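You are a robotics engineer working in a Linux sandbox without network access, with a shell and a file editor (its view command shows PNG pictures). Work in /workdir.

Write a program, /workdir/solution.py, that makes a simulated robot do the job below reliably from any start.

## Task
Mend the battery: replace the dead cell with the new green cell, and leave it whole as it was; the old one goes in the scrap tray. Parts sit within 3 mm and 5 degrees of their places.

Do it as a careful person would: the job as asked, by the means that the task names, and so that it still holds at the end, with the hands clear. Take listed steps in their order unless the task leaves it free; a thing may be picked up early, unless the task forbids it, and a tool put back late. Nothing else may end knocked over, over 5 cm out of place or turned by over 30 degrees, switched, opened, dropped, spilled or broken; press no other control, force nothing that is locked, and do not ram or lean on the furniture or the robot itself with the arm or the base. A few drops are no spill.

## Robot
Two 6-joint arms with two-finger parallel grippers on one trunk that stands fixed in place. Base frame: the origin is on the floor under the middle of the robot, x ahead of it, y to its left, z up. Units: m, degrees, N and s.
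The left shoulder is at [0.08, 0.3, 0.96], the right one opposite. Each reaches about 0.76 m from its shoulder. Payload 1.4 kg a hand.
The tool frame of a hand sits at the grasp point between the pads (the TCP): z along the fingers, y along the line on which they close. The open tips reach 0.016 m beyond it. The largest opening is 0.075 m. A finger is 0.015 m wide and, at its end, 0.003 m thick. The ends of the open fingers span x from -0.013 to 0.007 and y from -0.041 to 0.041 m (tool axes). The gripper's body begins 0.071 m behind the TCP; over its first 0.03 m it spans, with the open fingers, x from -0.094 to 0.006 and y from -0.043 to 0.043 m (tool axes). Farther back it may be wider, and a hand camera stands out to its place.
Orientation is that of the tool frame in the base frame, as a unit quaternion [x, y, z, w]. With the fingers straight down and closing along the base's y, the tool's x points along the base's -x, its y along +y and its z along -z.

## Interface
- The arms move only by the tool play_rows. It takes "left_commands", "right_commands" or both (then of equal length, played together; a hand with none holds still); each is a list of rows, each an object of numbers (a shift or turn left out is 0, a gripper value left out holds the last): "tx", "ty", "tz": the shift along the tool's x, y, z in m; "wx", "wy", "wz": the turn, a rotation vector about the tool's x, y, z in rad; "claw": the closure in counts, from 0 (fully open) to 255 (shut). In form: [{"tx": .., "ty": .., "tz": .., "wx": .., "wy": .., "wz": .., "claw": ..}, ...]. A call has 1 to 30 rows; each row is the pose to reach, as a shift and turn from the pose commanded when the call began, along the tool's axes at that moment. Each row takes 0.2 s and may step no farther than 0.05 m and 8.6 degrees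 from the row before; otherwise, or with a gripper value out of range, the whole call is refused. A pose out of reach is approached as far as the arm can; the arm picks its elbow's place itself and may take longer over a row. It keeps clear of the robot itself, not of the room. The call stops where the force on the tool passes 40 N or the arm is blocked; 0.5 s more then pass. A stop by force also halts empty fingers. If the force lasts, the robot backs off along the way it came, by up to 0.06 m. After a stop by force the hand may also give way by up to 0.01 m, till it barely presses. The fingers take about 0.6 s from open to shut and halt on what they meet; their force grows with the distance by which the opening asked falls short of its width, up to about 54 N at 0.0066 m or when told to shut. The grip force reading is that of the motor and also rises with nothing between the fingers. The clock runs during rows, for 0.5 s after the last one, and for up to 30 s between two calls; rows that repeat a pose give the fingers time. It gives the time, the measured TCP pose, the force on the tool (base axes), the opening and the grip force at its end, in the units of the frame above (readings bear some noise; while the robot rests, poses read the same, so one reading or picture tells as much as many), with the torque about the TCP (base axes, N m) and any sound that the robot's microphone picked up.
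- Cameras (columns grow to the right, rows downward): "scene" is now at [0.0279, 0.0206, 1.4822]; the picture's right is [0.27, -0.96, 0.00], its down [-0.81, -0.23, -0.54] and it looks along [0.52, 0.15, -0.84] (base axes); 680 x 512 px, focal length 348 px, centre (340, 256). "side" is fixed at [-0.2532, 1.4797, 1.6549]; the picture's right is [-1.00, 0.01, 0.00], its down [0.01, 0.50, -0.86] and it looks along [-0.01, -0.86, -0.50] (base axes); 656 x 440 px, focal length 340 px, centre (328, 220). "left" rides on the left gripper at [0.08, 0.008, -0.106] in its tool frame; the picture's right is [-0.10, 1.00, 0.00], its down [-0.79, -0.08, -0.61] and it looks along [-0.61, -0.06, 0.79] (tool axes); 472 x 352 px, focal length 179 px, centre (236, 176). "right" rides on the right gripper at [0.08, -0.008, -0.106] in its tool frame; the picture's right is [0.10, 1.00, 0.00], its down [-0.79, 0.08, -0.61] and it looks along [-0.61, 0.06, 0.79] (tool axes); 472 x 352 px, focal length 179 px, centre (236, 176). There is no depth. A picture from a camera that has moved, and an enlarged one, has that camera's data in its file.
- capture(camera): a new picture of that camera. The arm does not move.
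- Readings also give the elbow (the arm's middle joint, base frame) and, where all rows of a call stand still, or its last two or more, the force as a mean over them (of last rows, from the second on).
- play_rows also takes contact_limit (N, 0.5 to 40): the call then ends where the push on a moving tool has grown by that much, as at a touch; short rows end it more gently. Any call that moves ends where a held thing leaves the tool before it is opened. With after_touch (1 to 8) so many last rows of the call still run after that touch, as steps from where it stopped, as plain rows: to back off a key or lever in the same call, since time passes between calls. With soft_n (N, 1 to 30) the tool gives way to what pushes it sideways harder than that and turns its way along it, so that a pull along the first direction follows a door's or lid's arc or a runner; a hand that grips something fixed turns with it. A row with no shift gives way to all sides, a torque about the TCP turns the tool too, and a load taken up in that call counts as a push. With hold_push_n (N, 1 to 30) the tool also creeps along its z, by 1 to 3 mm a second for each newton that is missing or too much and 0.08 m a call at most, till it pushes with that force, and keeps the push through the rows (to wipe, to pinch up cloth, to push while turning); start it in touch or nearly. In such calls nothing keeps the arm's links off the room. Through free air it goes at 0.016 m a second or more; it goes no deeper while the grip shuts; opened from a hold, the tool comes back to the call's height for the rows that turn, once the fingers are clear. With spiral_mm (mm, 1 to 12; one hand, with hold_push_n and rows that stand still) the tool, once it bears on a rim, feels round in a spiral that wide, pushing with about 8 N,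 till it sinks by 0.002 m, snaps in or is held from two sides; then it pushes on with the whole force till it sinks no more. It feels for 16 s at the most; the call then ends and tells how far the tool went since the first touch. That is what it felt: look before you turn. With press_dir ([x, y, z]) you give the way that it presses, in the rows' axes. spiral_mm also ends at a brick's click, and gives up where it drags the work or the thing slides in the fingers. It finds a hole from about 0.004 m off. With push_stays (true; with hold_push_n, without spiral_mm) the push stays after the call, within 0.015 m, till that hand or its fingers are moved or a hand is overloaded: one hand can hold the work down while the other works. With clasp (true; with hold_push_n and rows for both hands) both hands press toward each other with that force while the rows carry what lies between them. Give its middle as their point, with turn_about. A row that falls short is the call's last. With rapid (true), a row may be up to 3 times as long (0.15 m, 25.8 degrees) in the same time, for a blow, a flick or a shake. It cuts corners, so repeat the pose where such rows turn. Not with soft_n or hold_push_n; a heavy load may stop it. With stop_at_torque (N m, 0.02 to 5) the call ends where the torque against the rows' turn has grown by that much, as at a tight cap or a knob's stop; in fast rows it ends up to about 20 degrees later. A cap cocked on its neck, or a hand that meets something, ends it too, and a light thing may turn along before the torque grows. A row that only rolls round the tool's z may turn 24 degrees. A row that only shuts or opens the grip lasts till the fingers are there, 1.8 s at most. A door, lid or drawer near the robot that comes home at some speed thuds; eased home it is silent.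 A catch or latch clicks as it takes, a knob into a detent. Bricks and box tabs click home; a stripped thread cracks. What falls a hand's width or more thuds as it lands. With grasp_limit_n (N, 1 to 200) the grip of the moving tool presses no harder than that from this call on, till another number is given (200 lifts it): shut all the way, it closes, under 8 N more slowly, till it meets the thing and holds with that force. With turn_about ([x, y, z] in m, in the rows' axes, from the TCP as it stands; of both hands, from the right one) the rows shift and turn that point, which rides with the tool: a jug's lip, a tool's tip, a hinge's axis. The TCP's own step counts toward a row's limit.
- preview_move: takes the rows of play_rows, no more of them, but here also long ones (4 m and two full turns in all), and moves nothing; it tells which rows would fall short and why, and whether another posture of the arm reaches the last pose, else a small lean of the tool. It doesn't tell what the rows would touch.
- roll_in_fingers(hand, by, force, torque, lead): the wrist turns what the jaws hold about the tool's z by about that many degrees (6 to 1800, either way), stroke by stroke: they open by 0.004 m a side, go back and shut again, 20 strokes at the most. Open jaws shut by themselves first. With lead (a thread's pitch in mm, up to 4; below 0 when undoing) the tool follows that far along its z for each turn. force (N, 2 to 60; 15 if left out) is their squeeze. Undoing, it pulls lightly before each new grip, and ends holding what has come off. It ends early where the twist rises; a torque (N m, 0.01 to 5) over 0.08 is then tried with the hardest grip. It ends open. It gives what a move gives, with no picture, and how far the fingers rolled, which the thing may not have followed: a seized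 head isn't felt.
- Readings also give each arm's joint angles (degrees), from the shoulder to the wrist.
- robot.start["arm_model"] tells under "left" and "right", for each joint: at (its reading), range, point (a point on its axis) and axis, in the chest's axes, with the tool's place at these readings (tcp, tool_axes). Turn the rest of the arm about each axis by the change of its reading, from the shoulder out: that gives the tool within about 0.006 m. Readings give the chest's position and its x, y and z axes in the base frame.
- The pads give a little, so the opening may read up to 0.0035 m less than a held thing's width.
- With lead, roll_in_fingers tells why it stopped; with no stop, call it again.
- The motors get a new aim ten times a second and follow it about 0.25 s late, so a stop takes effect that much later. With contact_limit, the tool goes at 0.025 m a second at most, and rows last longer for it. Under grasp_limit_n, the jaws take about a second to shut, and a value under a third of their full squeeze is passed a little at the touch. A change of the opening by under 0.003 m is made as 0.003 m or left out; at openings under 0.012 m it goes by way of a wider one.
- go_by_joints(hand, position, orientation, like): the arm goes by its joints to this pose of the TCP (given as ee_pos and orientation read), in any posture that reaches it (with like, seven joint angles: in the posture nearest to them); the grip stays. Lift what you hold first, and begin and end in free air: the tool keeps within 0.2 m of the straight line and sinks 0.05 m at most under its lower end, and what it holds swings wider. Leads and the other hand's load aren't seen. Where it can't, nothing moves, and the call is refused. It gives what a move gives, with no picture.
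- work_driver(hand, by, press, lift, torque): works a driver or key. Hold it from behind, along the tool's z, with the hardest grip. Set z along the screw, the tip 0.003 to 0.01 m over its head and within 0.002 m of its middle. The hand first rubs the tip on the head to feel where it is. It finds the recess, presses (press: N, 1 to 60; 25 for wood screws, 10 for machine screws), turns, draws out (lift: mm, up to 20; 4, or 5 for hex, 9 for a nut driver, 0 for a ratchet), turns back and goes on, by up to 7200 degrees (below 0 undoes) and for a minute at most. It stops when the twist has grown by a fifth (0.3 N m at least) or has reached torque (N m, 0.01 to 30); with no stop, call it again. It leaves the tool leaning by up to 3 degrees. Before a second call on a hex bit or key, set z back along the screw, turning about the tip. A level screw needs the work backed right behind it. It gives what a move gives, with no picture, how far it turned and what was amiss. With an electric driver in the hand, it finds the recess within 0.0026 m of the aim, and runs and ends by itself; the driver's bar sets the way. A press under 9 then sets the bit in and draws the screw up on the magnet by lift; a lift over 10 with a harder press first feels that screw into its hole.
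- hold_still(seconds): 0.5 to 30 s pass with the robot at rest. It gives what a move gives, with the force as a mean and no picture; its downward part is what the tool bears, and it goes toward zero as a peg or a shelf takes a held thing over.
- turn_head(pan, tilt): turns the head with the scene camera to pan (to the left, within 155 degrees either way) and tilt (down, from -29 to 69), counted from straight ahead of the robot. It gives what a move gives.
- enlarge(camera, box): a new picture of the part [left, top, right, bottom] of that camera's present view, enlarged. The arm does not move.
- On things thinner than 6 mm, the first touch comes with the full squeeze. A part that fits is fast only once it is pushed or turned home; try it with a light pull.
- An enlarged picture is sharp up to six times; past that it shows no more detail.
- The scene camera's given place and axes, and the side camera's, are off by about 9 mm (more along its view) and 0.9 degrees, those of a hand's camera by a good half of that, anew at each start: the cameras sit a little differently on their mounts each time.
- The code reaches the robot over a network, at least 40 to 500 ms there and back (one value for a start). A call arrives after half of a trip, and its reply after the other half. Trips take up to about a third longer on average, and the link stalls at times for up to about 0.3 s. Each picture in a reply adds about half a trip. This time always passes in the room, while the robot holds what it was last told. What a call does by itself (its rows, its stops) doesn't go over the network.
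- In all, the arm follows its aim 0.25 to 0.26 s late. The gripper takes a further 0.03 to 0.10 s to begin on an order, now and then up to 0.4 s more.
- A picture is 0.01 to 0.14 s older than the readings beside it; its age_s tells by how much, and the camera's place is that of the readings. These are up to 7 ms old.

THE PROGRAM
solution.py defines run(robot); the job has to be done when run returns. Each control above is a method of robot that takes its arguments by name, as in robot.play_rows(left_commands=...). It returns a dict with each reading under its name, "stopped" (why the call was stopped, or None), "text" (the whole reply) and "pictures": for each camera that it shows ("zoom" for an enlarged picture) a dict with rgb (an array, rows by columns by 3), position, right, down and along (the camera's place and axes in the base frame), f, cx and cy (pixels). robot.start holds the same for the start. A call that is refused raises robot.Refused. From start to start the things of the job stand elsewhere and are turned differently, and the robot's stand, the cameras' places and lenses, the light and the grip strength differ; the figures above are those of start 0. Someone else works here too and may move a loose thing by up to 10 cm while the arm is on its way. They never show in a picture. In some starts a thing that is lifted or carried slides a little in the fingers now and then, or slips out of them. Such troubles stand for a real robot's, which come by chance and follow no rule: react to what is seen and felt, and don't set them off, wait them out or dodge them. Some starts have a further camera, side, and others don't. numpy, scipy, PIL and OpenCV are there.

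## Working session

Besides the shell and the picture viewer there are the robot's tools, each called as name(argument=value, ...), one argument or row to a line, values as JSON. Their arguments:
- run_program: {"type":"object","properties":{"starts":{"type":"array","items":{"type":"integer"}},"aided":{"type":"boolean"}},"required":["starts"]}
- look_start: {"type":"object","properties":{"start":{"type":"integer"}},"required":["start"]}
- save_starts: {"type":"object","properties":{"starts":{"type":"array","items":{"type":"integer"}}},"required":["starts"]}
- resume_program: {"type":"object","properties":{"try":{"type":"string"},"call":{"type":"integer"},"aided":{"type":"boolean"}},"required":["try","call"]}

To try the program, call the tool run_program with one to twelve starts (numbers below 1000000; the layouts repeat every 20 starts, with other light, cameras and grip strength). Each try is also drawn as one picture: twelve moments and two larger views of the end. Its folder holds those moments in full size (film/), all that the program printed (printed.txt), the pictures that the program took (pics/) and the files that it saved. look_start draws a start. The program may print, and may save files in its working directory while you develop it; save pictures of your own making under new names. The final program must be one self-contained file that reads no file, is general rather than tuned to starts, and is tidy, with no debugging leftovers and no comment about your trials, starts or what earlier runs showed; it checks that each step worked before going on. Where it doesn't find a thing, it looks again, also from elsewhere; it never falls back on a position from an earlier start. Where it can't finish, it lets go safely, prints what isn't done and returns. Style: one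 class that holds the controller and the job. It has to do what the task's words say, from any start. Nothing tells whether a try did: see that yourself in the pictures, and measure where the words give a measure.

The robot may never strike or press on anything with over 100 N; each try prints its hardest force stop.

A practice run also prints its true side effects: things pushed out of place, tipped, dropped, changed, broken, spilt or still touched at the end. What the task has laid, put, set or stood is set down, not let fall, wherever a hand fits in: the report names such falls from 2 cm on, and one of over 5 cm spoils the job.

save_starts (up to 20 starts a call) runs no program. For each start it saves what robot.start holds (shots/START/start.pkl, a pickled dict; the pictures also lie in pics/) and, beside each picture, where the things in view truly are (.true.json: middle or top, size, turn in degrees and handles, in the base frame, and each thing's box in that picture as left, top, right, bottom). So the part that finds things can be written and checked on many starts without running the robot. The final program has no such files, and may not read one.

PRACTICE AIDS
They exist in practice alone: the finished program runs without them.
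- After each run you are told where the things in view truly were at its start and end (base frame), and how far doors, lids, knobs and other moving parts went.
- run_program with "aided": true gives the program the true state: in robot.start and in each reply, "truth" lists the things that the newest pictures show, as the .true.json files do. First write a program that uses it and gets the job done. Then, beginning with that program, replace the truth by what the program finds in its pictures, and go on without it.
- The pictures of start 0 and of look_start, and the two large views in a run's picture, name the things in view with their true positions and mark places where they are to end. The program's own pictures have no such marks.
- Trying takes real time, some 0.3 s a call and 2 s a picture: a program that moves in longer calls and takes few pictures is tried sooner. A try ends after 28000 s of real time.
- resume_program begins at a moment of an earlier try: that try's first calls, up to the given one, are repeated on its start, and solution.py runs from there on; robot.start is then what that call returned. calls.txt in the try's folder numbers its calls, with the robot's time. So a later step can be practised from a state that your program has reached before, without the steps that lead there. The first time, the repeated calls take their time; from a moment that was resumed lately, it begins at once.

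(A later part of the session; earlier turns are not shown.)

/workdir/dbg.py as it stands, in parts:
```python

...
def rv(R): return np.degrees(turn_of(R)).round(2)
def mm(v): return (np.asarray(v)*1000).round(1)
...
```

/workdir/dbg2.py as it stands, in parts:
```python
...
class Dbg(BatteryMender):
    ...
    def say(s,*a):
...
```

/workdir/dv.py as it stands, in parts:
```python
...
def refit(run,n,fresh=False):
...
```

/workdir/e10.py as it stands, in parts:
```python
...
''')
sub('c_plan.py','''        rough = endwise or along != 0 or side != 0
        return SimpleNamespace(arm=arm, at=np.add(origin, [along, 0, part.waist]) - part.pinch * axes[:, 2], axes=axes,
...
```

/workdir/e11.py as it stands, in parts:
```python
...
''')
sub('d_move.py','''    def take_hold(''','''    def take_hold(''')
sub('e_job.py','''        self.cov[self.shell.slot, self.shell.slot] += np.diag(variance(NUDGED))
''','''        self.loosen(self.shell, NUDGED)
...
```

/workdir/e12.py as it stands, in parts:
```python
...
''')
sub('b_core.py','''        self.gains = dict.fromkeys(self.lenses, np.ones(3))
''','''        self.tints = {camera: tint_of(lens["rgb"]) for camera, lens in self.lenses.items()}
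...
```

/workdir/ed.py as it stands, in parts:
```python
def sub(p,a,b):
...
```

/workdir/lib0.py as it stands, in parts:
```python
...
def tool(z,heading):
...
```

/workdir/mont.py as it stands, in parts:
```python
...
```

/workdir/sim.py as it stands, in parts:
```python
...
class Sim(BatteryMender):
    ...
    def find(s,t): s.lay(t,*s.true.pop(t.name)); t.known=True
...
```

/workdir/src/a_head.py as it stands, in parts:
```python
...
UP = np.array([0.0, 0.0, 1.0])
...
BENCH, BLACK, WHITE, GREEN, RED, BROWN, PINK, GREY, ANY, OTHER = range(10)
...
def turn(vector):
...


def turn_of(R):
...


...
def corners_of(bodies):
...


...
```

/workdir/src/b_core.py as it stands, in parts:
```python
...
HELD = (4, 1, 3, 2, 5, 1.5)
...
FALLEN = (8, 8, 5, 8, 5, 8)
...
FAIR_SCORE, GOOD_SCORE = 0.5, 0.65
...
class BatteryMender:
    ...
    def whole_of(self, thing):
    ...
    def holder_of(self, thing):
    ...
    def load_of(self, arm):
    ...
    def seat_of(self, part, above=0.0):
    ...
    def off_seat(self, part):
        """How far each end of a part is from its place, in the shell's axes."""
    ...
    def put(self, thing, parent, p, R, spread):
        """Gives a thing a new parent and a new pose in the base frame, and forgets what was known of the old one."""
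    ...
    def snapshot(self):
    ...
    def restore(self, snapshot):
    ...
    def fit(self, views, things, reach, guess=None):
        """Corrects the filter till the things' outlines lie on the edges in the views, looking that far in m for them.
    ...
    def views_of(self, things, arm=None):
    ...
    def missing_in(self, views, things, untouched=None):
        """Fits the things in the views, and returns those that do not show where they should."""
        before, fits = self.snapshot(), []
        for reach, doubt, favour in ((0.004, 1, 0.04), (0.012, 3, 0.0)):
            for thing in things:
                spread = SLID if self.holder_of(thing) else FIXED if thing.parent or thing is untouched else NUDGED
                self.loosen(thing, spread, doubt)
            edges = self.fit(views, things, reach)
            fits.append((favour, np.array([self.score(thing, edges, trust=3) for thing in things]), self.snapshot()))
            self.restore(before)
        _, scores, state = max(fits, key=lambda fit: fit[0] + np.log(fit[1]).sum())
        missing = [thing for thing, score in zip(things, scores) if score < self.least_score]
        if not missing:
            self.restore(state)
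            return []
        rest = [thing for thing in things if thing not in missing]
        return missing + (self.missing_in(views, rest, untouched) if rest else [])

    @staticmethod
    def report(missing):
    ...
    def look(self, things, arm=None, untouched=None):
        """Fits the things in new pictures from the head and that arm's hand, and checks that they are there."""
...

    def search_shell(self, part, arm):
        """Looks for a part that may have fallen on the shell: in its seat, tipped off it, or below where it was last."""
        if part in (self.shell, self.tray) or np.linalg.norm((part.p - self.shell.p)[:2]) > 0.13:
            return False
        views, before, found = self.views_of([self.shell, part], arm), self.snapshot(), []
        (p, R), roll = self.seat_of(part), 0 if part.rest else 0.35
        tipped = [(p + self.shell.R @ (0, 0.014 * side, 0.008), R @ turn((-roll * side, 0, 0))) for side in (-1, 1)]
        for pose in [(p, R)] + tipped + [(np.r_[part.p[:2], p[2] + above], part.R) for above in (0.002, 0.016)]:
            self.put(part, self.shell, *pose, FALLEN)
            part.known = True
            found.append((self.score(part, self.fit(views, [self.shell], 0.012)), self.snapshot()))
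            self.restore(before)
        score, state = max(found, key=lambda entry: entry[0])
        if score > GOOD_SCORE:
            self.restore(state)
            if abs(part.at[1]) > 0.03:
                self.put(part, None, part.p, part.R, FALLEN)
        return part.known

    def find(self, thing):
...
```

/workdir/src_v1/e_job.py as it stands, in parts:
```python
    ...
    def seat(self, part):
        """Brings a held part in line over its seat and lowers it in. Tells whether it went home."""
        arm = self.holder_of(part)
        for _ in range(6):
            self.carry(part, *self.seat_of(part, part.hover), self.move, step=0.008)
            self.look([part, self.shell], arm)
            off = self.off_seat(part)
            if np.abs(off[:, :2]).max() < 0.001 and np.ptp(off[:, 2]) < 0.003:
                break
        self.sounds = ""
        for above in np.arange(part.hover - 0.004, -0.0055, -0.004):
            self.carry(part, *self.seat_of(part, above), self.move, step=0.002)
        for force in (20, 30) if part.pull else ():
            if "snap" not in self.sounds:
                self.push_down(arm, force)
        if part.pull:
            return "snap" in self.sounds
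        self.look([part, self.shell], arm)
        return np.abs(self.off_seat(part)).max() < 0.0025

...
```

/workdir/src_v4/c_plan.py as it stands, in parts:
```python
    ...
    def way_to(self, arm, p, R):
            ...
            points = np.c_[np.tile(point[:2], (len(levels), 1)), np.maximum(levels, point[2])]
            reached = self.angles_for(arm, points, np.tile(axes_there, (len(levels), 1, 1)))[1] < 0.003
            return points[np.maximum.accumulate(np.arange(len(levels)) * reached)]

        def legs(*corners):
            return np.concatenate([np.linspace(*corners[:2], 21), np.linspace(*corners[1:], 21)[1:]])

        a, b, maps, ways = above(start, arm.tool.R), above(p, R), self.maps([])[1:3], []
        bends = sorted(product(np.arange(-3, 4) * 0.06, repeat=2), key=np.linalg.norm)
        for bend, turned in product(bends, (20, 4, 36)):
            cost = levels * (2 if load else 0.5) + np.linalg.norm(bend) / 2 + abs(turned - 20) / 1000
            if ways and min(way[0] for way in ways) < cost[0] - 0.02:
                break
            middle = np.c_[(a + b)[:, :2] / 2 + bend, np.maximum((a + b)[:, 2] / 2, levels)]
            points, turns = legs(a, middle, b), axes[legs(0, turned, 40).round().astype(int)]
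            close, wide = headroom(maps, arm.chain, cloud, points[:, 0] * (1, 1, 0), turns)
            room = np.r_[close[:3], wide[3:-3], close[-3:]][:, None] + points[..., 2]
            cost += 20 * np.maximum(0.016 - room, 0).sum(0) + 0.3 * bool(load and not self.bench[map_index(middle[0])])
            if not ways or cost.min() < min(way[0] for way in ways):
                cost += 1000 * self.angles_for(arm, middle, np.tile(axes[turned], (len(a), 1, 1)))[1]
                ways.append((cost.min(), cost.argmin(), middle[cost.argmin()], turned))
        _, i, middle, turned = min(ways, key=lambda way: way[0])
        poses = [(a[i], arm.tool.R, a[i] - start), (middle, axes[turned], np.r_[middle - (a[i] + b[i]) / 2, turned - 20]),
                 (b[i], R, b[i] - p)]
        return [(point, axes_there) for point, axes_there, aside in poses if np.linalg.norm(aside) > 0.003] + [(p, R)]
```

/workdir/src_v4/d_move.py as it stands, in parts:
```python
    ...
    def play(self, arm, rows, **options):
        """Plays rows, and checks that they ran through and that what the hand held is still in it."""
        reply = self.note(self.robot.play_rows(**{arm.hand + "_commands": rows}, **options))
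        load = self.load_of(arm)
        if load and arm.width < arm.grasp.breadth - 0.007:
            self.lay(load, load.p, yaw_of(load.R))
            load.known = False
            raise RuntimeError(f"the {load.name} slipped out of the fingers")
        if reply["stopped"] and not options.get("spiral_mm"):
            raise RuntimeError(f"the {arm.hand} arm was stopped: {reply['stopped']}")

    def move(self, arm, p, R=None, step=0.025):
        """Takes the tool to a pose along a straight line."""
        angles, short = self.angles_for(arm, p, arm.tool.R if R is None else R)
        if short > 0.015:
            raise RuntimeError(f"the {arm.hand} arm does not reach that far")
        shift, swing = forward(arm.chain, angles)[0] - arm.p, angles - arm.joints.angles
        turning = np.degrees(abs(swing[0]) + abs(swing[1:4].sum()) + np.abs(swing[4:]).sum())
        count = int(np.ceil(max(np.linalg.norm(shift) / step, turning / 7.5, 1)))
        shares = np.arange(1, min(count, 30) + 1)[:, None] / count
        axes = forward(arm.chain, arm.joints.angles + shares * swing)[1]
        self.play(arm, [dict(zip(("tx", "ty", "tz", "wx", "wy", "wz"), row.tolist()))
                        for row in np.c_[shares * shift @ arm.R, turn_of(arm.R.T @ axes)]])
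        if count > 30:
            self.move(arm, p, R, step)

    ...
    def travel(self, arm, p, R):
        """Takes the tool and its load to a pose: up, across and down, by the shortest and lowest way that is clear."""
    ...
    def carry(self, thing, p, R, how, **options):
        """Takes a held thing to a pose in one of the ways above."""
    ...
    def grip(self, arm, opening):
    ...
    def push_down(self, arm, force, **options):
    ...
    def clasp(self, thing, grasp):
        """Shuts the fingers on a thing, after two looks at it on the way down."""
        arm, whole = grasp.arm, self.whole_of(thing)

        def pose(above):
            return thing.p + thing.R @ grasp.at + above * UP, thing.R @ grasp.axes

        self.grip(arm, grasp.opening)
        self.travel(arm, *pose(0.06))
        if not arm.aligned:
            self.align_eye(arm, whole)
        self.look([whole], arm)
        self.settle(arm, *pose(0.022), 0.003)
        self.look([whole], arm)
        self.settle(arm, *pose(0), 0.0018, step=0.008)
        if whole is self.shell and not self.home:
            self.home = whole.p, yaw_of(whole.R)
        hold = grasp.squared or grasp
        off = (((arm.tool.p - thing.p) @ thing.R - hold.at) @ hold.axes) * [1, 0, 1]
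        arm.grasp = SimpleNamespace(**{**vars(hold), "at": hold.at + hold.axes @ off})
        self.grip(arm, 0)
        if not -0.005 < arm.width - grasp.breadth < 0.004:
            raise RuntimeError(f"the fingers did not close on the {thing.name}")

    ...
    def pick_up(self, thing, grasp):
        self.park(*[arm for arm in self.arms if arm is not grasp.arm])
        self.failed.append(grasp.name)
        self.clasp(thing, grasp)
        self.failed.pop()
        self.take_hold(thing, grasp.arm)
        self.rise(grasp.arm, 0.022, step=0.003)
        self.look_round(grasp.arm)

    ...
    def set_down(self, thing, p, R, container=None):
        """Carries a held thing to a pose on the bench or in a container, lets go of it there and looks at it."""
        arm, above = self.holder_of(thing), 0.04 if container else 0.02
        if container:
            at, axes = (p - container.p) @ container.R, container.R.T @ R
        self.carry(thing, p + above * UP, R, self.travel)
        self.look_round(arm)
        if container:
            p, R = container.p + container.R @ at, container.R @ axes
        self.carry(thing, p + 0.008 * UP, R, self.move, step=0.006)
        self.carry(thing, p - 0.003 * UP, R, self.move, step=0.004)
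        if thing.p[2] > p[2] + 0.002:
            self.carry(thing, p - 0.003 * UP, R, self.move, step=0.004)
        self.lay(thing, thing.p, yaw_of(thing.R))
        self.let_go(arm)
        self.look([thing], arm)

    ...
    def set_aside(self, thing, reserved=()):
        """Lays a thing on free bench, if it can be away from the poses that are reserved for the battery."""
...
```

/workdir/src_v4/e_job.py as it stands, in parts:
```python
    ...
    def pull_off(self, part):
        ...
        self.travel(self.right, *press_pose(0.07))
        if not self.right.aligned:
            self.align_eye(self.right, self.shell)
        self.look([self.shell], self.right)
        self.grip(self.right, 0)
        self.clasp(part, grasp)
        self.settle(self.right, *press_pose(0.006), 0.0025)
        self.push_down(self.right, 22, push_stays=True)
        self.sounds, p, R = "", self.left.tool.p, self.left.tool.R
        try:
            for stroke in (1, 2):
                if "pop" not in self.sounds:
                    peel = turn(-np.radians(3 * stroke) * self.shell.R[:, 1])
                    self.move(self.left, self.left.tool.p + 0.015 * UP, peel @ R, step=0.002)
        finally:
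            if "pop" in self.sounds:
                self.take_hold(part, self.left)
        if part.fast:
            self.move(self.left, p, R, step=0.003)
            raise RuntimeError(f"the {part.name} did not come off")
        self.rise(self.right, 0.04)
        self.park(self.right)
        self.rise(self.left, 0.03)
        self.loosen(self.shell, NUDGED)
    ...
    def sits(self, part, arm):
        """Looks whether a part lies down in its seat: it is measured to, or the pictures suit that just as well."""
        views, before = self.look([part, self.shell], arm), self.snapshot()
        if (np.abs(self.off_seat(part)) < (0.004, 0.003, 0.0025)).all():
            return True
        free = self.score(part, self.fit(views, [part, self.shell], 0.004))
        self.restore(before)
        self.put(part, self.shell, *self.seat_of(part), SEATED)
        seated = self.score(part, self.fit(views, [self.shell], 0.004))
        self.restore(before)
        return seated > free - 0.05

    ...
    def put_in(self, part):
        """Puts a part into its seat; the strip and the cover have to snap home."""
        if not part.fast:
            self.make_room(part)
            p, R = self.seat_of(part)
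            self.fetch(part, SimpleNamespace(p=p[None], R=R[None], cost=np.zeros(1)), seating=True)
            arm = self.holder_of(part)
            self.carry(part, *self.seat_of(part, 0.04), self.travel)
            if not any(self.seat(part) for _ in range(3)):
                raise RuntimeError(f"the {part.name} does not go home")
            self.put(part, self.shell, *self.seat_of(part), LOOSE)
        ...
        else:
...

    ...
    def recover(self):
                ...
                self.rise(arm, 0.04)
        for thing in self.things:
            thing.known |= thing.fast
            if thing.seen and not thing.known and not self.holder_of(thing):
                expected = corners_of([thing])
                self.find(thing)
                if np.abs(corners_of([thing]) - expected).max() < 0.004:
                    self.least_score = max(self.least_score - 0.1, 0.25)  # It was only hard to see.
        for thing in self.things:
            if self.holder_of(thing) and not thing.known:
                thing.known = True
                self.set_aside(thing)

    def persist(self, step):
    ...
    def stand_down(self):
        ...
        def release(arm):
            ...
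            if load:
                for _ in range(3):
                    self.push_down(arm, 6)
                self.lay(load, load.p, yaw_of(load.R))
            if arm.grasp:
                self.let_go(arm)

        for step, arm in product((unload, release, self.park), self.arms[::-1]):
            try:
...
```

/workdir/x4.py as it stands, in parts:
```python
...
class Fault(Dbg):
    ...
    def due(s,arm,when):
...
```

```bash
cd /workdir; cat > e13.py <<'E'
from ed import sub
sub('b_core.py','''        rest = [thing for thing in things if thing not in missing]
        return missing + (self.missing_in(views, rest, untouched) if rest else [])
''','''        rest = [thing for thing in things if thing not in missing]
        missing += self.missing_in(views, rest, untouched) if rest else []
        return [thing for thing in missing if not (self.holder_of(thing) and self.search_hand(thing, views))]
''')
sub('b_core.py','''    def search_shell(self, part, arm):
''','''    def try_poses(self, thing, parent, poses, spread, views):
        """Fits a thing from each of these poses, and keeps the best fit if that shows it clearly."""
        before, fits = self.snapshot(), []
        for pose in poses:
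            self.put(thing, parent, *pose, spread)
            thing.known = True
            fits.append((self.score(thing, self.fit(views, [self.whole_of(thing)], 0.012)), self.snapshot()))
            self.restore(before)
        score, state = max(fits, key=lambda fit: fit[0])
        if score > GOOD_SCORE:
            self.restore(state)
        return score > GOOD_SCORE

    def search_hand(self, thing, views):
        """Looks for a thing that may have slid far in the fingers that still hold it."""
        shifts = product((-0.018, 0, 0.018), (0.006, 0.022) if thing.solids[0].colour == BLACK else (0.004,))
        poses = [(thing.p + along * thing.R[:, 0] - down * UP, thing.R) for along, down in shifts]
        return self.try_poses(thing, thing.parent, poses, HELD, views)

    def search_shell(self, part, arm):
''')
sub('b_core.py','''        shifts = product((-0.018, 0, 0.018), (0.006, 0.022) if thing.solids[0].colour == BLACK else (0.004,))
        poses = [(thing.p + along * thing.R[:, 0] - down * UP, thing.R) for along, down in shifts]
''','''        poses = [(thing.p + along * thing.R[:, 0] - down * UP, thing.R)
                 for along, down in product((-0.018, 0, 0.018), (0.004, 0.022))]
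''')
sub('b_core.py','''        views, before, found = self.views_of([self.shell, part], arm), self.snapshot(), []
        (p, R), roll = self.seat_of(part), 0 if part.rest else 0.35
        tipped = [(p + self.shell.R @ (0, 0.014 * side, 0.008), R @ turn((-roll * side, 0, 0))) for side in (-1, 1)]
        for pose in [(p, R)] + tipped + [(np.r_[part.p[:2], p[2] + above], part.R) for above in (0.002, 0.016)]:
            self.put(part, self.shell, *pose, FALLEN)
            part.known = True
            found.append((self.score(part, self.fit(views, [self.shell], 0.012)), self.snapshot()))
            self.restore(before)
        score, state = max(found, key=lambda entry: entry[0])
        if score > GOOD_SCORE:
            self.restore(state)
            if abs(part.at[1]) > 0.03:
                self.put(part, None, part.p, part.R, FALLEN)
        return part.known
''','''        views, (p, R), roll = self.views_of([self.shell, part], arm), self.seat_of(part), 0 if part.rest else 0.35
        tipped = [(p + self.shell.R @ (0, 0.014 * side, 0.008), R @ turn((-roll * side, 0, 0))) for side in (-1, 1)]
        below = [(np.r_[part.p[:2], p[2] + above], part.R) for above in (0.002, 0.016)]
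        if self.try_poses(part, self.shell, [(p, R)] + tipped + below, FALLEN, views) and abs(part.at[1]) > 0.03:
            self.put(part, None, part.p, part.R, FALLEN)
        return part.known
''')
sub('d_move.py','''        """Plays rows, and checks that they ran through and that what the hand held is still in it."""
''','''        """Plays rows, and checks that they ran through, or to the touch they feel for, and that the load is still held."""
''')
sub('d_move.py','''        if reply["stopped"] and not options.get("spiral_mm"):
            raise RuntimeError(f"the {arm.hand} arm was stopped: {reply['stopped']}")

    def move(self, arm, p, R=None, step=0.025):
''','''        if reply["stopped"] and not {"spiral_mm", "contact_limit"} & set(options):
            raise RuntimeError(f"the {arm.hand} arm was stopped: {reply['stopped']}")

    def move(self, arm, p, R=None, step=0.025, **options):
''')
sub('d_move.py','''turn_of(arm.R.T @ axes)]])
        if count > 30:
''','''turn_of(arm.R.T @ axes)]], **options)
        if count > 30 and not options:
''')
sub('d_move.py','''        self.carry(thing, p + 0.008 * UP, R, self.move, step=0.006)
        self.carry(thing, p - 0.003 * UP, R, self.move, step=0.004)
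        if thing.p[2] > p[2] + 0.002:
            self.carry(thing, p - 0.003 * UP, R, self.move, step=0.004)
''','''        for above in (0.008, -0.003, -0.003):
            self.carry(thing, p + above * UP, R, self.move, step=0.004, contact_limit=20)
            if self.reading["stopped"] or thing.p[2] < p[2] + 0.002:
                break
''')
sub('d_move.py','''        self.grip(arm, grasp.opening)
        self.travel(arm, *pose(0.06))
''','''        self.sounds = ""
        self.grip(arm, grasp.opening)
        self.travel(arm, *pose(0.06))
''')
sub('d_move.py','''        self.failed.pop()
''','''        self.failed.pop()
        if "pop" in self.sounds:  # The part by which the battery is held has sprung its catches.
            self.push_down(grasp.arm, 30)
''')
sub('e_job.py','''        self.sounds, p, R = "", self.left.tool.p, self.left.tool.R
        try:
            for stroke in (1, 2):
                if "pop" not in self.sounds:
                    peel = turn(-np.radians(3 * stroke) * self.shell.R[:, 1])
                    self.move(self.left, self.left.tool.p + 0.015 * UP, peel @ R, step=0.002)
        finally:
''','''        p, R = self.left.tool.p, self.left.tool.R
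        try:
            for stroke in (1, 2):
                peel = turn(-np.radians(3 * stroke) * self.shell.R[:, 1])
                self.move(self.left, self.left.tool.p + 0.015 * UP, peel @ R, step=0.002)
                if "pop" in self.sounds:
                    break
        finally:
''')
sub('e_job.py','''        self.look([part, self.shell], arm)
        for _ in range(6):
''','''        for _ in range(3):
            self.carry(part, *self.seat_of(part, 0.04), self.travel)
            self.look([part, self.shell], arm)
            if np.abs(self.off_seat(part) - 0.04 * UP).max() < 0.012:
                break
        for _ in range(6):
''')
sub('e_job.py','''            self.carry(part, *self.seat_of(part, 0.04), self.travel)
            if not any(''','''            if not any(''')
E
python3 e13.py; sed -n '/def pull_off/,/def take_off/p' src/e_job.py; cat sim.py | head -80
```

```text
    def pull_off(self, part):
        """Pulls a part out of its catches with the left hand, while the right one holds the shell down."""
        press, grasp = self.press_grasp(), self.grasp_on(part, self.left, *part.pull)

        def press_pose(above):
            return self.shell.p + self.shell.R @ press.at + above * UP, self.shell.R @ press.axes

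        self.park(self.left)
        self.grip(self.right, 0.04)
        self.travel(self.right, *press_pose(0.07))
        if not self.right.aligned:
            self.align_eye(self.right, self.shell)
        self.look([self.shell], self.right)
        self.grip(self.right, 0)
        self.clasp(part, grasp)
        self.settle(self.right, *press_pose(0.006), 0.0025)
        self.push_down(self.right, 22, push_stays=True)
        p, R = self.left.tool.p, self.left.tool.R
        try:
            for stroke in (1, 2):
                peel = turn(-np.radians(3 * stroke) * self.shell.R[:, 1])
                self.move(self.left, self.left.tool.p + 0.015 * UP, peel @ R, step=0.002)
                if "pop" in self.sounds:
                    break
        finally:
            if "pop" in self.sounds:
                self.take_hold(part, self.left)
        if part.fast:
            self.move(self.left, p, R, step=0.003)
            raise RuntimeError(f"the {part.name} did not come off")
        self.rise(self.right, 0.04)
        self.park(self.right)
        self.rise(self.left, 0.03)
        self.loosen(self.shell, NUDGED)
        self.look_round(self.left)

    def take_off(self, part):
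"""kinematic dry run of the whole job on a surveyed state, with random moves of things"""
from dv import *
import io,contextlib
class R_: Refused=KeyError
class Sim(BatteryMender):
    def setup(s,seed,upset):
        s.robot=R_; s.rng=np.random.default_rng(seed); s.upset=upset; s.log=[]; s.clash=[]; s.true={}; s.ctx=''; s.lifts=0; s.ex=[]; s.nlook={}
        for part,H in ((s.cover,COVER),(s.strip,STRIP),(s.new_cell,CELL),*[(c,CELL) for c in s.cells]): vars(part).update(H)
        for a in s.arms: a.tool.solids=hand_shape()
    def play(s,arm,rows,**o):
        row=rows[-1]; rep={}
        if 'claw' in row:
            w=0.075*(1-row['claw']/255)
            rep[arm.hand+'_width']=arm.grasp.breadth if row['claw']==255 and arm.grasp else w
        elif 'tx' in row:
            T=np.array([[r[k] for k in('tx','ty','tz','wx','wy','wz')] for r in rows])
            P=arm.p+T[:,:3]@arm.R.T; RR=arm.R@turn(T[:,3:]); ang,short=inverse(arm.chain,P,RR)
            at,ax,pts,axs=forward(arm.chain,ang)
            if s.ctx=='travel':
                tp,tR=forward(arm.chain,ang+arm.joints.errors)[:2]; tp=tp+arm.base.p+tR@arm.tool.at; tR=tR@arm.tool.axes
                load=s.load_of(arm); cloud=hand_cloud(arm.width)
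                for part in s.parts_of(load) if load else []: cloud=np.vstack([cloud,(part.p+cloud_of(part.solids,0.015)@part.R.T-arm.tool.p)@arm.tool.R])
                W=tp[:,None]+cloud@np.swapaxes(tR,1,2)
                _,_,pts,axs=forward(arm.chain,ang+arm.joints.errors); up=np.cross(axs[:,4],axs[:,3])
                mot=np.stack([pts[:,4]+arm.base.p+a*axs[:,4]+b*axs[:,3]+c*up for a in(0,0.045) for b in(-.033,.033) for c in(-.033,.033)],1)
                H=s.maps([])[0]
                for name,X in(('hand',W),('motor',mot)):
                    room=X[...,2]-TABLE_Z-H[map_index(X)]
                    if room.min()<-0.002:
                        i=np.unravel_index(room.argmin(),room.shape); s.clash.append(f'{arm.hand[0]}:{load.name if load else ""}:{name}@{mm(X[i]).round()} {room.min()*1000:.0f} n{(room<0).sum()}')
            J=np.zeros(7 if len(arm.chain.used)==7 else 6); J[arm.chain.used]=np.degrees(ang[-1])
            rep={arm.hand+'_ee_pos':at[-1],arm.hand+'_orientation':Rot.from_matrix(ax[-1]).as_quat(),arm.hand+'_joint angles':J}
        s.note(rep); s.sounds='pop snap'
    def travel(s,*a):
        s.ctx='travel'
        try: super().travel(*a)
        finally: s.ctx=''
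    def free_move(s,t,least,most,turnby):
        H=s.heights([t]); ok=s.bench&(H==0); c=cloud_of(t.solids,0.006)
        if s.upset.endswith('U'): ok|=s.bench&(np.abs(H-0.134)<0.002)
        for _ in range(200):
            d=s.rng.uniform(least,most); a=s.rng.uniform(0,6.28); p=t.p+d*np.array([np.cos(a),np.sin(a),0]); yaw=yaw_of(t.R)+s.rng.uniform(-turnby,turnby)*(4 if t.rest else 0.2)
            if ok[map_index(p+c@about_z(yaw).T)].all(): return p,yaw
    def look(s,things,arm=None,untouched=None):
        t=things[0]
        if s.ctx=='clasp' and t.parent is None and t.name.split()[-1] in s.upset:
            s.nlook[t.name]=s.nlook.get(t.name,0)+1
            if s.nlook[t.name]==2:
                r=s.free_move(t,0.04,0.1,40)
                if r: s.true[t.name]=r; s.log.append(f'MOVED {t.name} {mm(r[0])[:2].round()} {r[1]:.0f}'); s.report([t])
    def clasp(s,t,g):
        s.ctx='clasp'; tr=s.travel
        def keep(*a): tr(*a); s.ctx='clasp'
        s.travel=keep
        try: super().clasp(t,g)
        finally: del s.travel; s.ctx=''
    def find(s,t): s.lay(t,*s.true.pop(t.name)); t.known=True
    def look_round(s,arm=None): pass
    def align_eye(s,arm,t): arm.aligned=True
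    def survey(s): pass
    def sits(s,p,a): return True
    def sort_cells(s,v): s.dead_cell=s.cells[1]; s.dead_cell.name='dead cell'; s.new_cell.seat=s.dead_cell.seat
    def set_down(s,t,p,R,c=None):
        g=s.holder_of(t).grasp
        s.log.append(f'{t.name.split()[0]}:{g.arm.hand[0]}{"~" if g.rough else ""}>{p[0]:.2f},{p[1]:.2f},{yaw_of(R):.0f}'); s.ex.append((t,p,R,{'battery':(0,0,0),'cover':(255,0,255),'clamp strip':(255,255,255),'new cell':(0,140,0)}.get(t.name,(120,60,0))))
        super().set_down(t,p,R,c)
def dry(path,seed=0,upset=''):
    m=state(path); m.__class__=Sim; m.setup(seed,upset); out=io.StringIO()
    with contextlib.redirect_stdout(out): m.mend()
    return m,out.getvalue()
if __name__=='__main__':
    latest=pickle.load(open('latest.pkl','rb'))
    upset=sys.argv[1].strip('-'); seeds=eval(sys.argv[2]); Ls=[int(x) for x in sys.argv[3:]] or sorted(latest)
    for L in Ls:
        for seed in seeds:
            t0=time.process_time(); m,out=dry(latest[L],seed,upset)
            tr=[l for l in out.split('\n') if l.startswith('Trouble') and 'not where' not in l]
            print(L,seed,'OK' if 'mended' in out else 'FAILED',f'{time.process_time()-t0:.0f}s',' '.join(m.log),'CLASH' if m.clash else '',m.clash or '',sorted(set(tr)) or '',flush=True)
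            mapim(state(latest[L]),m.ex).save(f'v/sim{L}_{seed}.png')
```

```bash
cd /workdir; cat > e14.py <<'E'
from ed import sub
sub('d_move.py','''        if count > 30 and not options:
            self.move(arm, p, R, step)
''','''        if count > 30:
            self.move(arm, p, R, step, **options)
''')
sub('c_plan.py','''        bends = sorted(''','''        clearance = 0.028 if load is self.cover else 0.016  # The tall cover can slide far down in the fingers.
        bends = sorted(''')
sub('c_plan.py','np.maximum(0.016 - room, 0)','np.maximum(clearance - room, 0)')
E
python3 e14.py; cat > t55.py <<'E'
from dv import *
for run,n in (('runs/032_start85',20),('runs/032_start85',24),('runs/032_start84',111)):
    m,views,things,reach,guess=refit(run,n); m.least_score=0.5
    t=m.load_of(m.left); arm=m.left
    t0=time.time(); r=m.missing_in(views,things)
    print([x.name for x in r],mm(-t.at@t.axes-arm.grasp.at),rv(arm.grasp.axes@t.axes),round(time.time()-t0,2))
E
python3 t55.py; cat x4.py; cat faults.txt; grep -n "held missing" -r /dev/null; grep -n -B6 -A8 "^\[199 " runs/027_start52/log.txt | cut -c1-170 | head -40; grep -n -B3 -A8 "^\[194 " runs/031_start83/log.txt | cut -c1-170 | head -40
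```

```text
[] [21.1 -0.1 24.3] [-0.67 -0.36  0.4 ] 2.66
[] [21.  -0.1 21. ] [-0.7   0.08 -0.18] 2.72
[] [ 2.5 -0.5 23.1] [-1.69 -4.38  0.3 ] 0.59
import fcntl
class Fault(Dbg):
    def __init__(s,robot):
        with open('/workdir/faults.txt','r+') as f:
            fcntl.flock(f,fcntl.LOCK_EX); L=f.read().split('\n'); f.seek(0); f.truncate(); f.write('\n'.join(L[1:]))
        s.faults=[tuple(x.strip().split(',')) for x in L[0].split(';') if x.strip()]; print('FAULTS',s.faults); s.holds={}; s.trav=False
        super().__init__(robot)
    def take_hold(s,t,arm): s.holds[t.name]=s.holds.get(t.name,0)+1; super().take_hold(t,arm)
    def due(s,arm,when):
        t=arm and s.load_of(arm)
        k=t and (t.name,str(s.holds[t.name]),when); k2=t and (t.name,'*',when)
        for x in (k,k2):
            if x in s.faults: s.faults.remove(x); return True
    def drop(s,arm):
        s.say('INJECT',s.load_of(arm).name,mm(s.load_of(arm).p))
        s.note(s.robot.play_rows(**{arm.hand+'_commands':[{'claw':claw_for(arm.grasp.breadth+0.014)}]*2})); s.grip(arm,0)
    def look_round(s,arm=None):
        if s.due(arm,'lift'): s.drop(arm)
        super().look_round(arm)
    def seat(s,part):
        if s.due(s.holder_of(part),'over'): s.drop(s.holder_of(part))
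        return super().seat(part)
    def play(s,arm,rows,**o):
        if 'tx' in rows[-1] and len(rows)>1 and np.linalg.norm((arm.R@[rows[-1][k] for k in('tx','ty','tz')])[:2])>0.03 and s.due(arm,'mid'):
            super().play(arm,rows[:(len(rows)+1)//2]); s.drop(arm)
        super().play(arm,rows,**o)
    def grasps_on(s,t):
        G=super().grasps_on(t); f=[x for x in s.faults if x[0]=='force']
        if f and t in(s.cover,s.strip,s.shell) and t.parent is None and s.holds.get(t.name,0)==(0 if t is s.shell else 1):
            def ok(g): return g.squared and (t is s.shell or {'side':not g.squared.rough,'off':g.squared.rough,'steep':not g.squared.rough and abs(g.axes[0,2])>.5,'back':not g.squared.rough and g.axes[0,2]*np.sign(g.axes[1,1])<-.1}[f[0][1]])
            G=[g for g in G if ok(g)]
        return G
    def recover(s):
        super().recover()
        s.say('   truth',[(k,v['centre'],v.get('turn')) for k,v in s.truth.items() if any(w in k for w in('cell','cover','strip','shell'))])
def run(robot):
    x=Fault(robot)
    try: x.mend()
    finally: x.dump('state_end.pkl')
211-[190 241.8]        play left 2 [] p [400.5 247.7 789.2] F [0.8, -0.4, 0.7] w 0.0317
212-[193 241.8]   fit66 r4 battery:0.84(653/762,245/309)
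213-[193 241.8]   fit67 r12 battery:0.84(652/762,240/308)
214-[194 244.5]        play left 3 [] p [400.9 247.8 767.3] F [0.7, 0.1, 0.2] w 0.0317
215-[195 245.9]        play left 2 [] p [401.3 246.4 767.1] F [1.0, 0.6, 2.6] w 0.0168
216-[196 248.3]        play left 8 [] p [400.7 247.3 786.9] F [-0.8, -0.8, -1.3] w 0.0168
217:[199 248.3]   fit68 r4 battery:0.90(276/302,86/97) cover:0.97(140/141,23/23) clamp strip:0.90(17/17,2/2) dead cell:0.49(28/65,13/41) new cell:0.75(47/63,21/35) scrap 
218:[199 248.3]   fit69 r12 battery:0.90(274/302,85/94) cover:0.97(140/141,23/23) clamp strip:0.90(17/17,2/2) dead cell:0.49(27/61,13/36) new cell:0.77(50/65,24/36) scrap
219:[199 248.3]   fit70 r4 battery:0.91(277/302,86/97) cover:0.97(140/141,23/23) clamp strip:0.90(17/17,2/2) new cell:0.77(48/62,21/33) scrap tray:0.90(50/55,18/18)
220:[199 248.3]   fit71 r12 battery:0.91(275/301,85/94) cover:0.97(140/141,23/23) clamp strip:0.90(17/17,2/2) new cell:0.78(48/62,22/33) scrap tray:0.89(49/55,15/15)
221:[199 248.3]    MISSING ['dead cell']
222:[199 248.3]      in hand dead cell [-0.  0.  0.] [-0. -0.  0.]
223:[199 248.3]      off seat dead cell [[1.6, -1.0, 19.6], [1.6, -1.2, 19.8]]
224:[199 248.3] plan dead cell left lean 35   -> [ 592.7 -104.5  759.7] -44 tilt 12 True 1.0s
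225:[199 248.3] set_down dead cell scrap tray
226-[200 252.8]        play left 1 [] p [400.1 247.6 811.1] F [0.7, -0.2, -1.9] w 0.0168
227-[201 257.8]        play left 21 [] p [586.5 -97.  814.4] F [-3.7, 3.6, -0.8] w 0.0168
228-[202 258.8]        play left 1 [] p [586.5 -98.9 807.8] F [-4.4, 3.3, 0.2] w 0.0168
229-[205 258.8]   fit72 r4 battery:none cover:none clamp strip:0.93(51/51,4/4) dead cell:0.90(15/15,2/2) new cell:0.77(37/49,20/29) scrap tray:0.75(64/81,17/27)
230-[205 258.8]   fit73 r12 battery:none cover:0.79(1/1,1/1) clamp strip:0.93(50/50,3/3) dead cell:0.90(15/15,2/2) new cell:0.72(36/52,19/32) scrap tray:0.90(73/80,26/28)
231-[205 258.8]      in hand dead cell [-0.9  0.2  1.5] [ 0.   -0.67  0.24]
232-[206 262.2]        play left 5 [] p [584.7 -97.8 775.2] F [-3.3, 2.6, 0.4] w 0.0168
233-[207 263.6]        play left 3 [] p [ 588.1 -102.   769. ] F [2.9, -1.0, 2.8] w 0.0168
220-[190 226.0]      in hand new cell [2.5 0.3 0.5] [ 0.01  0.16 -0.16]
221-[190 226.0]      off seat new cell [[-3.3, -0.9, 13.5], [-3.3, -1.1, 11.5]]
222-[191 227.8]        play left 1 [] p [418.7  66.1 784.9] F [0.3, -0.1, -0.1] w 0.0168
223:[194 227.8]   fit72 r4 new cell:0.43(38/99,22/65) battery:0.89(494/548,189/227)
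224:[194 227.8]   fit73 r12 new cell:0.48(53/116,32/72) battery:0.88(493/549,187/227)
225:[194 227.8]   fit74 r4 battery:0.88(491/548,186/227)
226:[194 227.8]   fit75 r12 battery:0.89(493/548,188/227)
227:[194 227.8]    MISSING ['new cell']
228:[194 227.8]      in hand new cell [2.6 0.3 0.4] [ 0.01  0.15 -0.13]
229:[194 227.8]      off seat new cell [[-1.0, -0.6, 15.2], [-1.0, -0.5, 15.2]]
230:[194 227.8] FAIL in seat the new cell is not where it should be
231:[194 227.8] FAIL in put_in the new cell is not where it should be
232:[194 227.8] RECOVER
233-[195 230.3]        play left 2 [] p [418.5  65.9 785. ] F [0.7, -1.5, -0.5] w 0.0168
234-[196 232.0]        play left 5 [] p [419.7  65.7 825. ] F [0.0, 0.0, -1.0] w 0.0168
235-[196 232.0] set_aside new cell
236-[196 232.0] plan new cell left lean 20   -> [526.   66.  749.2] -60 tilt 0 True 1.7s
237-[196 232.0] set_down new cell
238-[197 235.6]        play left 5 [] p [526.5  65.2 782.6] F [-3.3, 1.9, -0.9] w 0.0168
239-[200 235.6]   fit76 r4 battery:0.89(337/375,131/155) cover:0.96(50/50,17/17) clamp strip:0.92(35/35,3/3) dead cell:0.83(53/63,22/28) new cell:0.80(52/64,29/34) scrap 
240-[200 235.6]   fit77 r12 battery:0.89(339/375,132/155) cover:0.96(50/50,17/17) clamp strip:0.92(35/35,3/3) dead cell:0.87(53/60,22/25) new cell:0.85(55/64,29/34) scrap
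```

```bash
cd /workdir; cat > t55.py <<'E'
from dv import *
for run,n in (('runs/027_start52',68),('runs/031_start83',72)):
    m,views,things,reach,guess=refit(run,n); m.least_score=0.5
    t=m.load_of(m.left); arm=m.left
    b=m.snapshot(); p,R=t.p,t.R
    for along,down in product((-0.018,0,0.018),(0.004,0.022)):
        m.put(t,t.parent,p+along*R[:,0]-down*UP,R,HELD); e=m.fit(views,[t],0.012)
        print('  ',along,down,round(m.score(t,e),2),mm(-t.at@t.axes-arm.grasp.at),rv(arm.grasp.axes@t.axes)); m.restore(b)
    t0=time.time(); r=m.missing_in(views,things)
    print([x.name for x in r],mm(-t.at@t.axes-arm.grasp.at),rv(arm.grasp.axes@t.axes),round(time.time()-t0,2))
E
python3 t55.py; python3 mont.py tmp_m.png 2 1.0 runs/031_start83/fit073_0.jpg runs/031_start83/fit073_1.jpg runs/027_start52/fit069_0.jpg runs/027_start52/fit069_1.jpg
```

```text
   -0.018 0.004 0.21 [17.1 -0.3  2.8] [ 0.02 -0.94  0.39]
   -0.018 0.022 0.29 [17.1 -0.8 19.6] [-0.01 -0.14  0.12]
   0 0.004 0.58 [0.8 0.1 2.1] [-0.03  3.91  0.36]
   0 0.022 0.27 [ 2.9 -0.6 21.6] [ 0.02 -3.19  0.51]
   0.018 0.004 0.15 [-15.2  -0.1   7.2] [ 0.   -3.1  -0.01]
   0.018 0.022 0.12 [-17.2  -0.5  22.4] [-0.13 -1.42  0.33]
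['dead cell'] [-0.  0.  0.] [-0. -0.  0.] 1.84
   -0.018 0.004 0.46 [15.2  1.3  4.5] [-0.32  6.86 -3.31]
   -0.018 0.022 0.06 [25.2  0.2 22.1] [ 0.04 -0.84 -0.25]
   0 0.004 0.52 [0.3 0.4 0.9] [ 0.01 -0.26  0.09]
   0 0.022 0.39 [ 0.6 -1.6  9. ] [-0.16  4.64  1.51]
   0.018 0.004 0.53 [-2.  -0.3  2.7] [-0.01 -0.75 -0.4 ]
   0.018 0.022 0.37 [-15.8  -0.1  16.5] [0.14 4.17 0.5 ]
['new cell'] [2.6 0.3 0.4] [ 0.01  0.15 -0.13] 1.38
```

View /workdir/tmp_m.png

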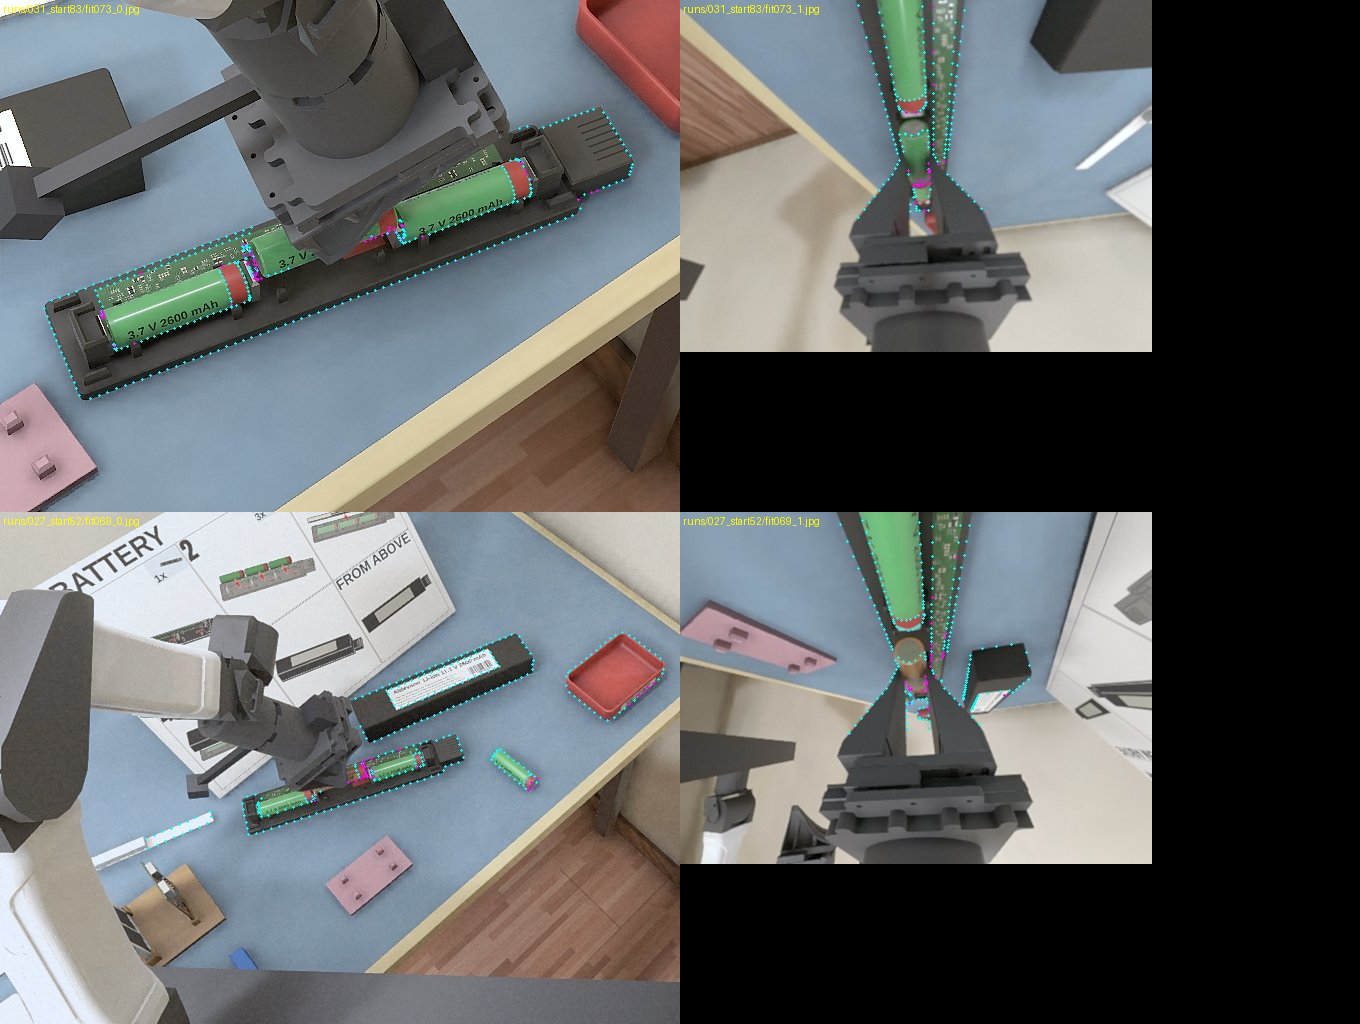

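```bash
cd /workdir; cat > e15.py <<'E'
from ed import sub
sub('e_job.py','''        for thing in self.things:
            thing.known |= thing.fast
            if thing.seen and not thing.known and not self.holder_of(thing):
                expected = corners_of([thing])
                self.find(thing)
                if np.abs(corners_of([thing]) - expected).max() < 0.004:
                    self.least_score = max(self.least_score - 0.1, 0.25)  # It was only hard to see.
        for thing in self.things:
            if self.holder_of(thing) and not thing.known:
                thing.known = True
                self.set_aside(thing)
''','''        for thing in sorted(self.things, key=lambda thing: bool(self.holder_of(thing))):
            thing.known |= thing.fast
            if thing.seen and not thing.known:
                expected, held = corners_of([thing]), self.holder_of(thing)
                if held:
                    thing.known = True
                    self.set_aside(thing)
                else:
                    self.find(thing)
                if held or np.abs(corners_of([thing]) - expected).max() < 0.004:
                    self.least_score = max(self.least_score - 0.1, 0.25)  # It was only hard to see.
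''')
E
python3 e15.py; python3 - <<'E'
s=open('/workdir/x4.py').read()
if 'high' not in s:
    s=s.replace("    def grasps_on(s,t):","""    def carry(s,t,p,R,how,**o):
        if 'contact_limit' in o and s.due(s.holder_of(t),'high'):
            s.say('INJECT high',t.name); s.put(t,t.parent,t.p+0.02*UP,t.R,HELD)
        super().carry(t,p,R,how,**o)
    def grasps_on(s,t):""")
    open('/workdir/x4.py','w').write(s)
E
printf 'battery,1,high;cover,1,high;dead cell,1,high\nbattery,2,high;clamp strip,1,high\n' > faults.txt; cat mk.sh; ./mk.sh x4.py; python3 sim.py - '[0]' 5 10
```

```text
#!/bin/bash
cat src/*.py dbg.py dbg2.py $1 > solution.py
5 0 OK 14s battery:l>0.50,0.12,-71 cover:l~>0.54,0.23,-60 clamp:l~>0.43,0.05,-45 dead:l>0.65,0.05,-15 battery:l>0.49,0.23,-51   
10 0 OK 22s battery:l>0.43,0.31,-85 cover:l~>0.54,0.32,-75 clamp:l~>0.48,0.51,0 dead:l>0.63,0.03,-17 battery:l>0.50,0.27,-35   
```

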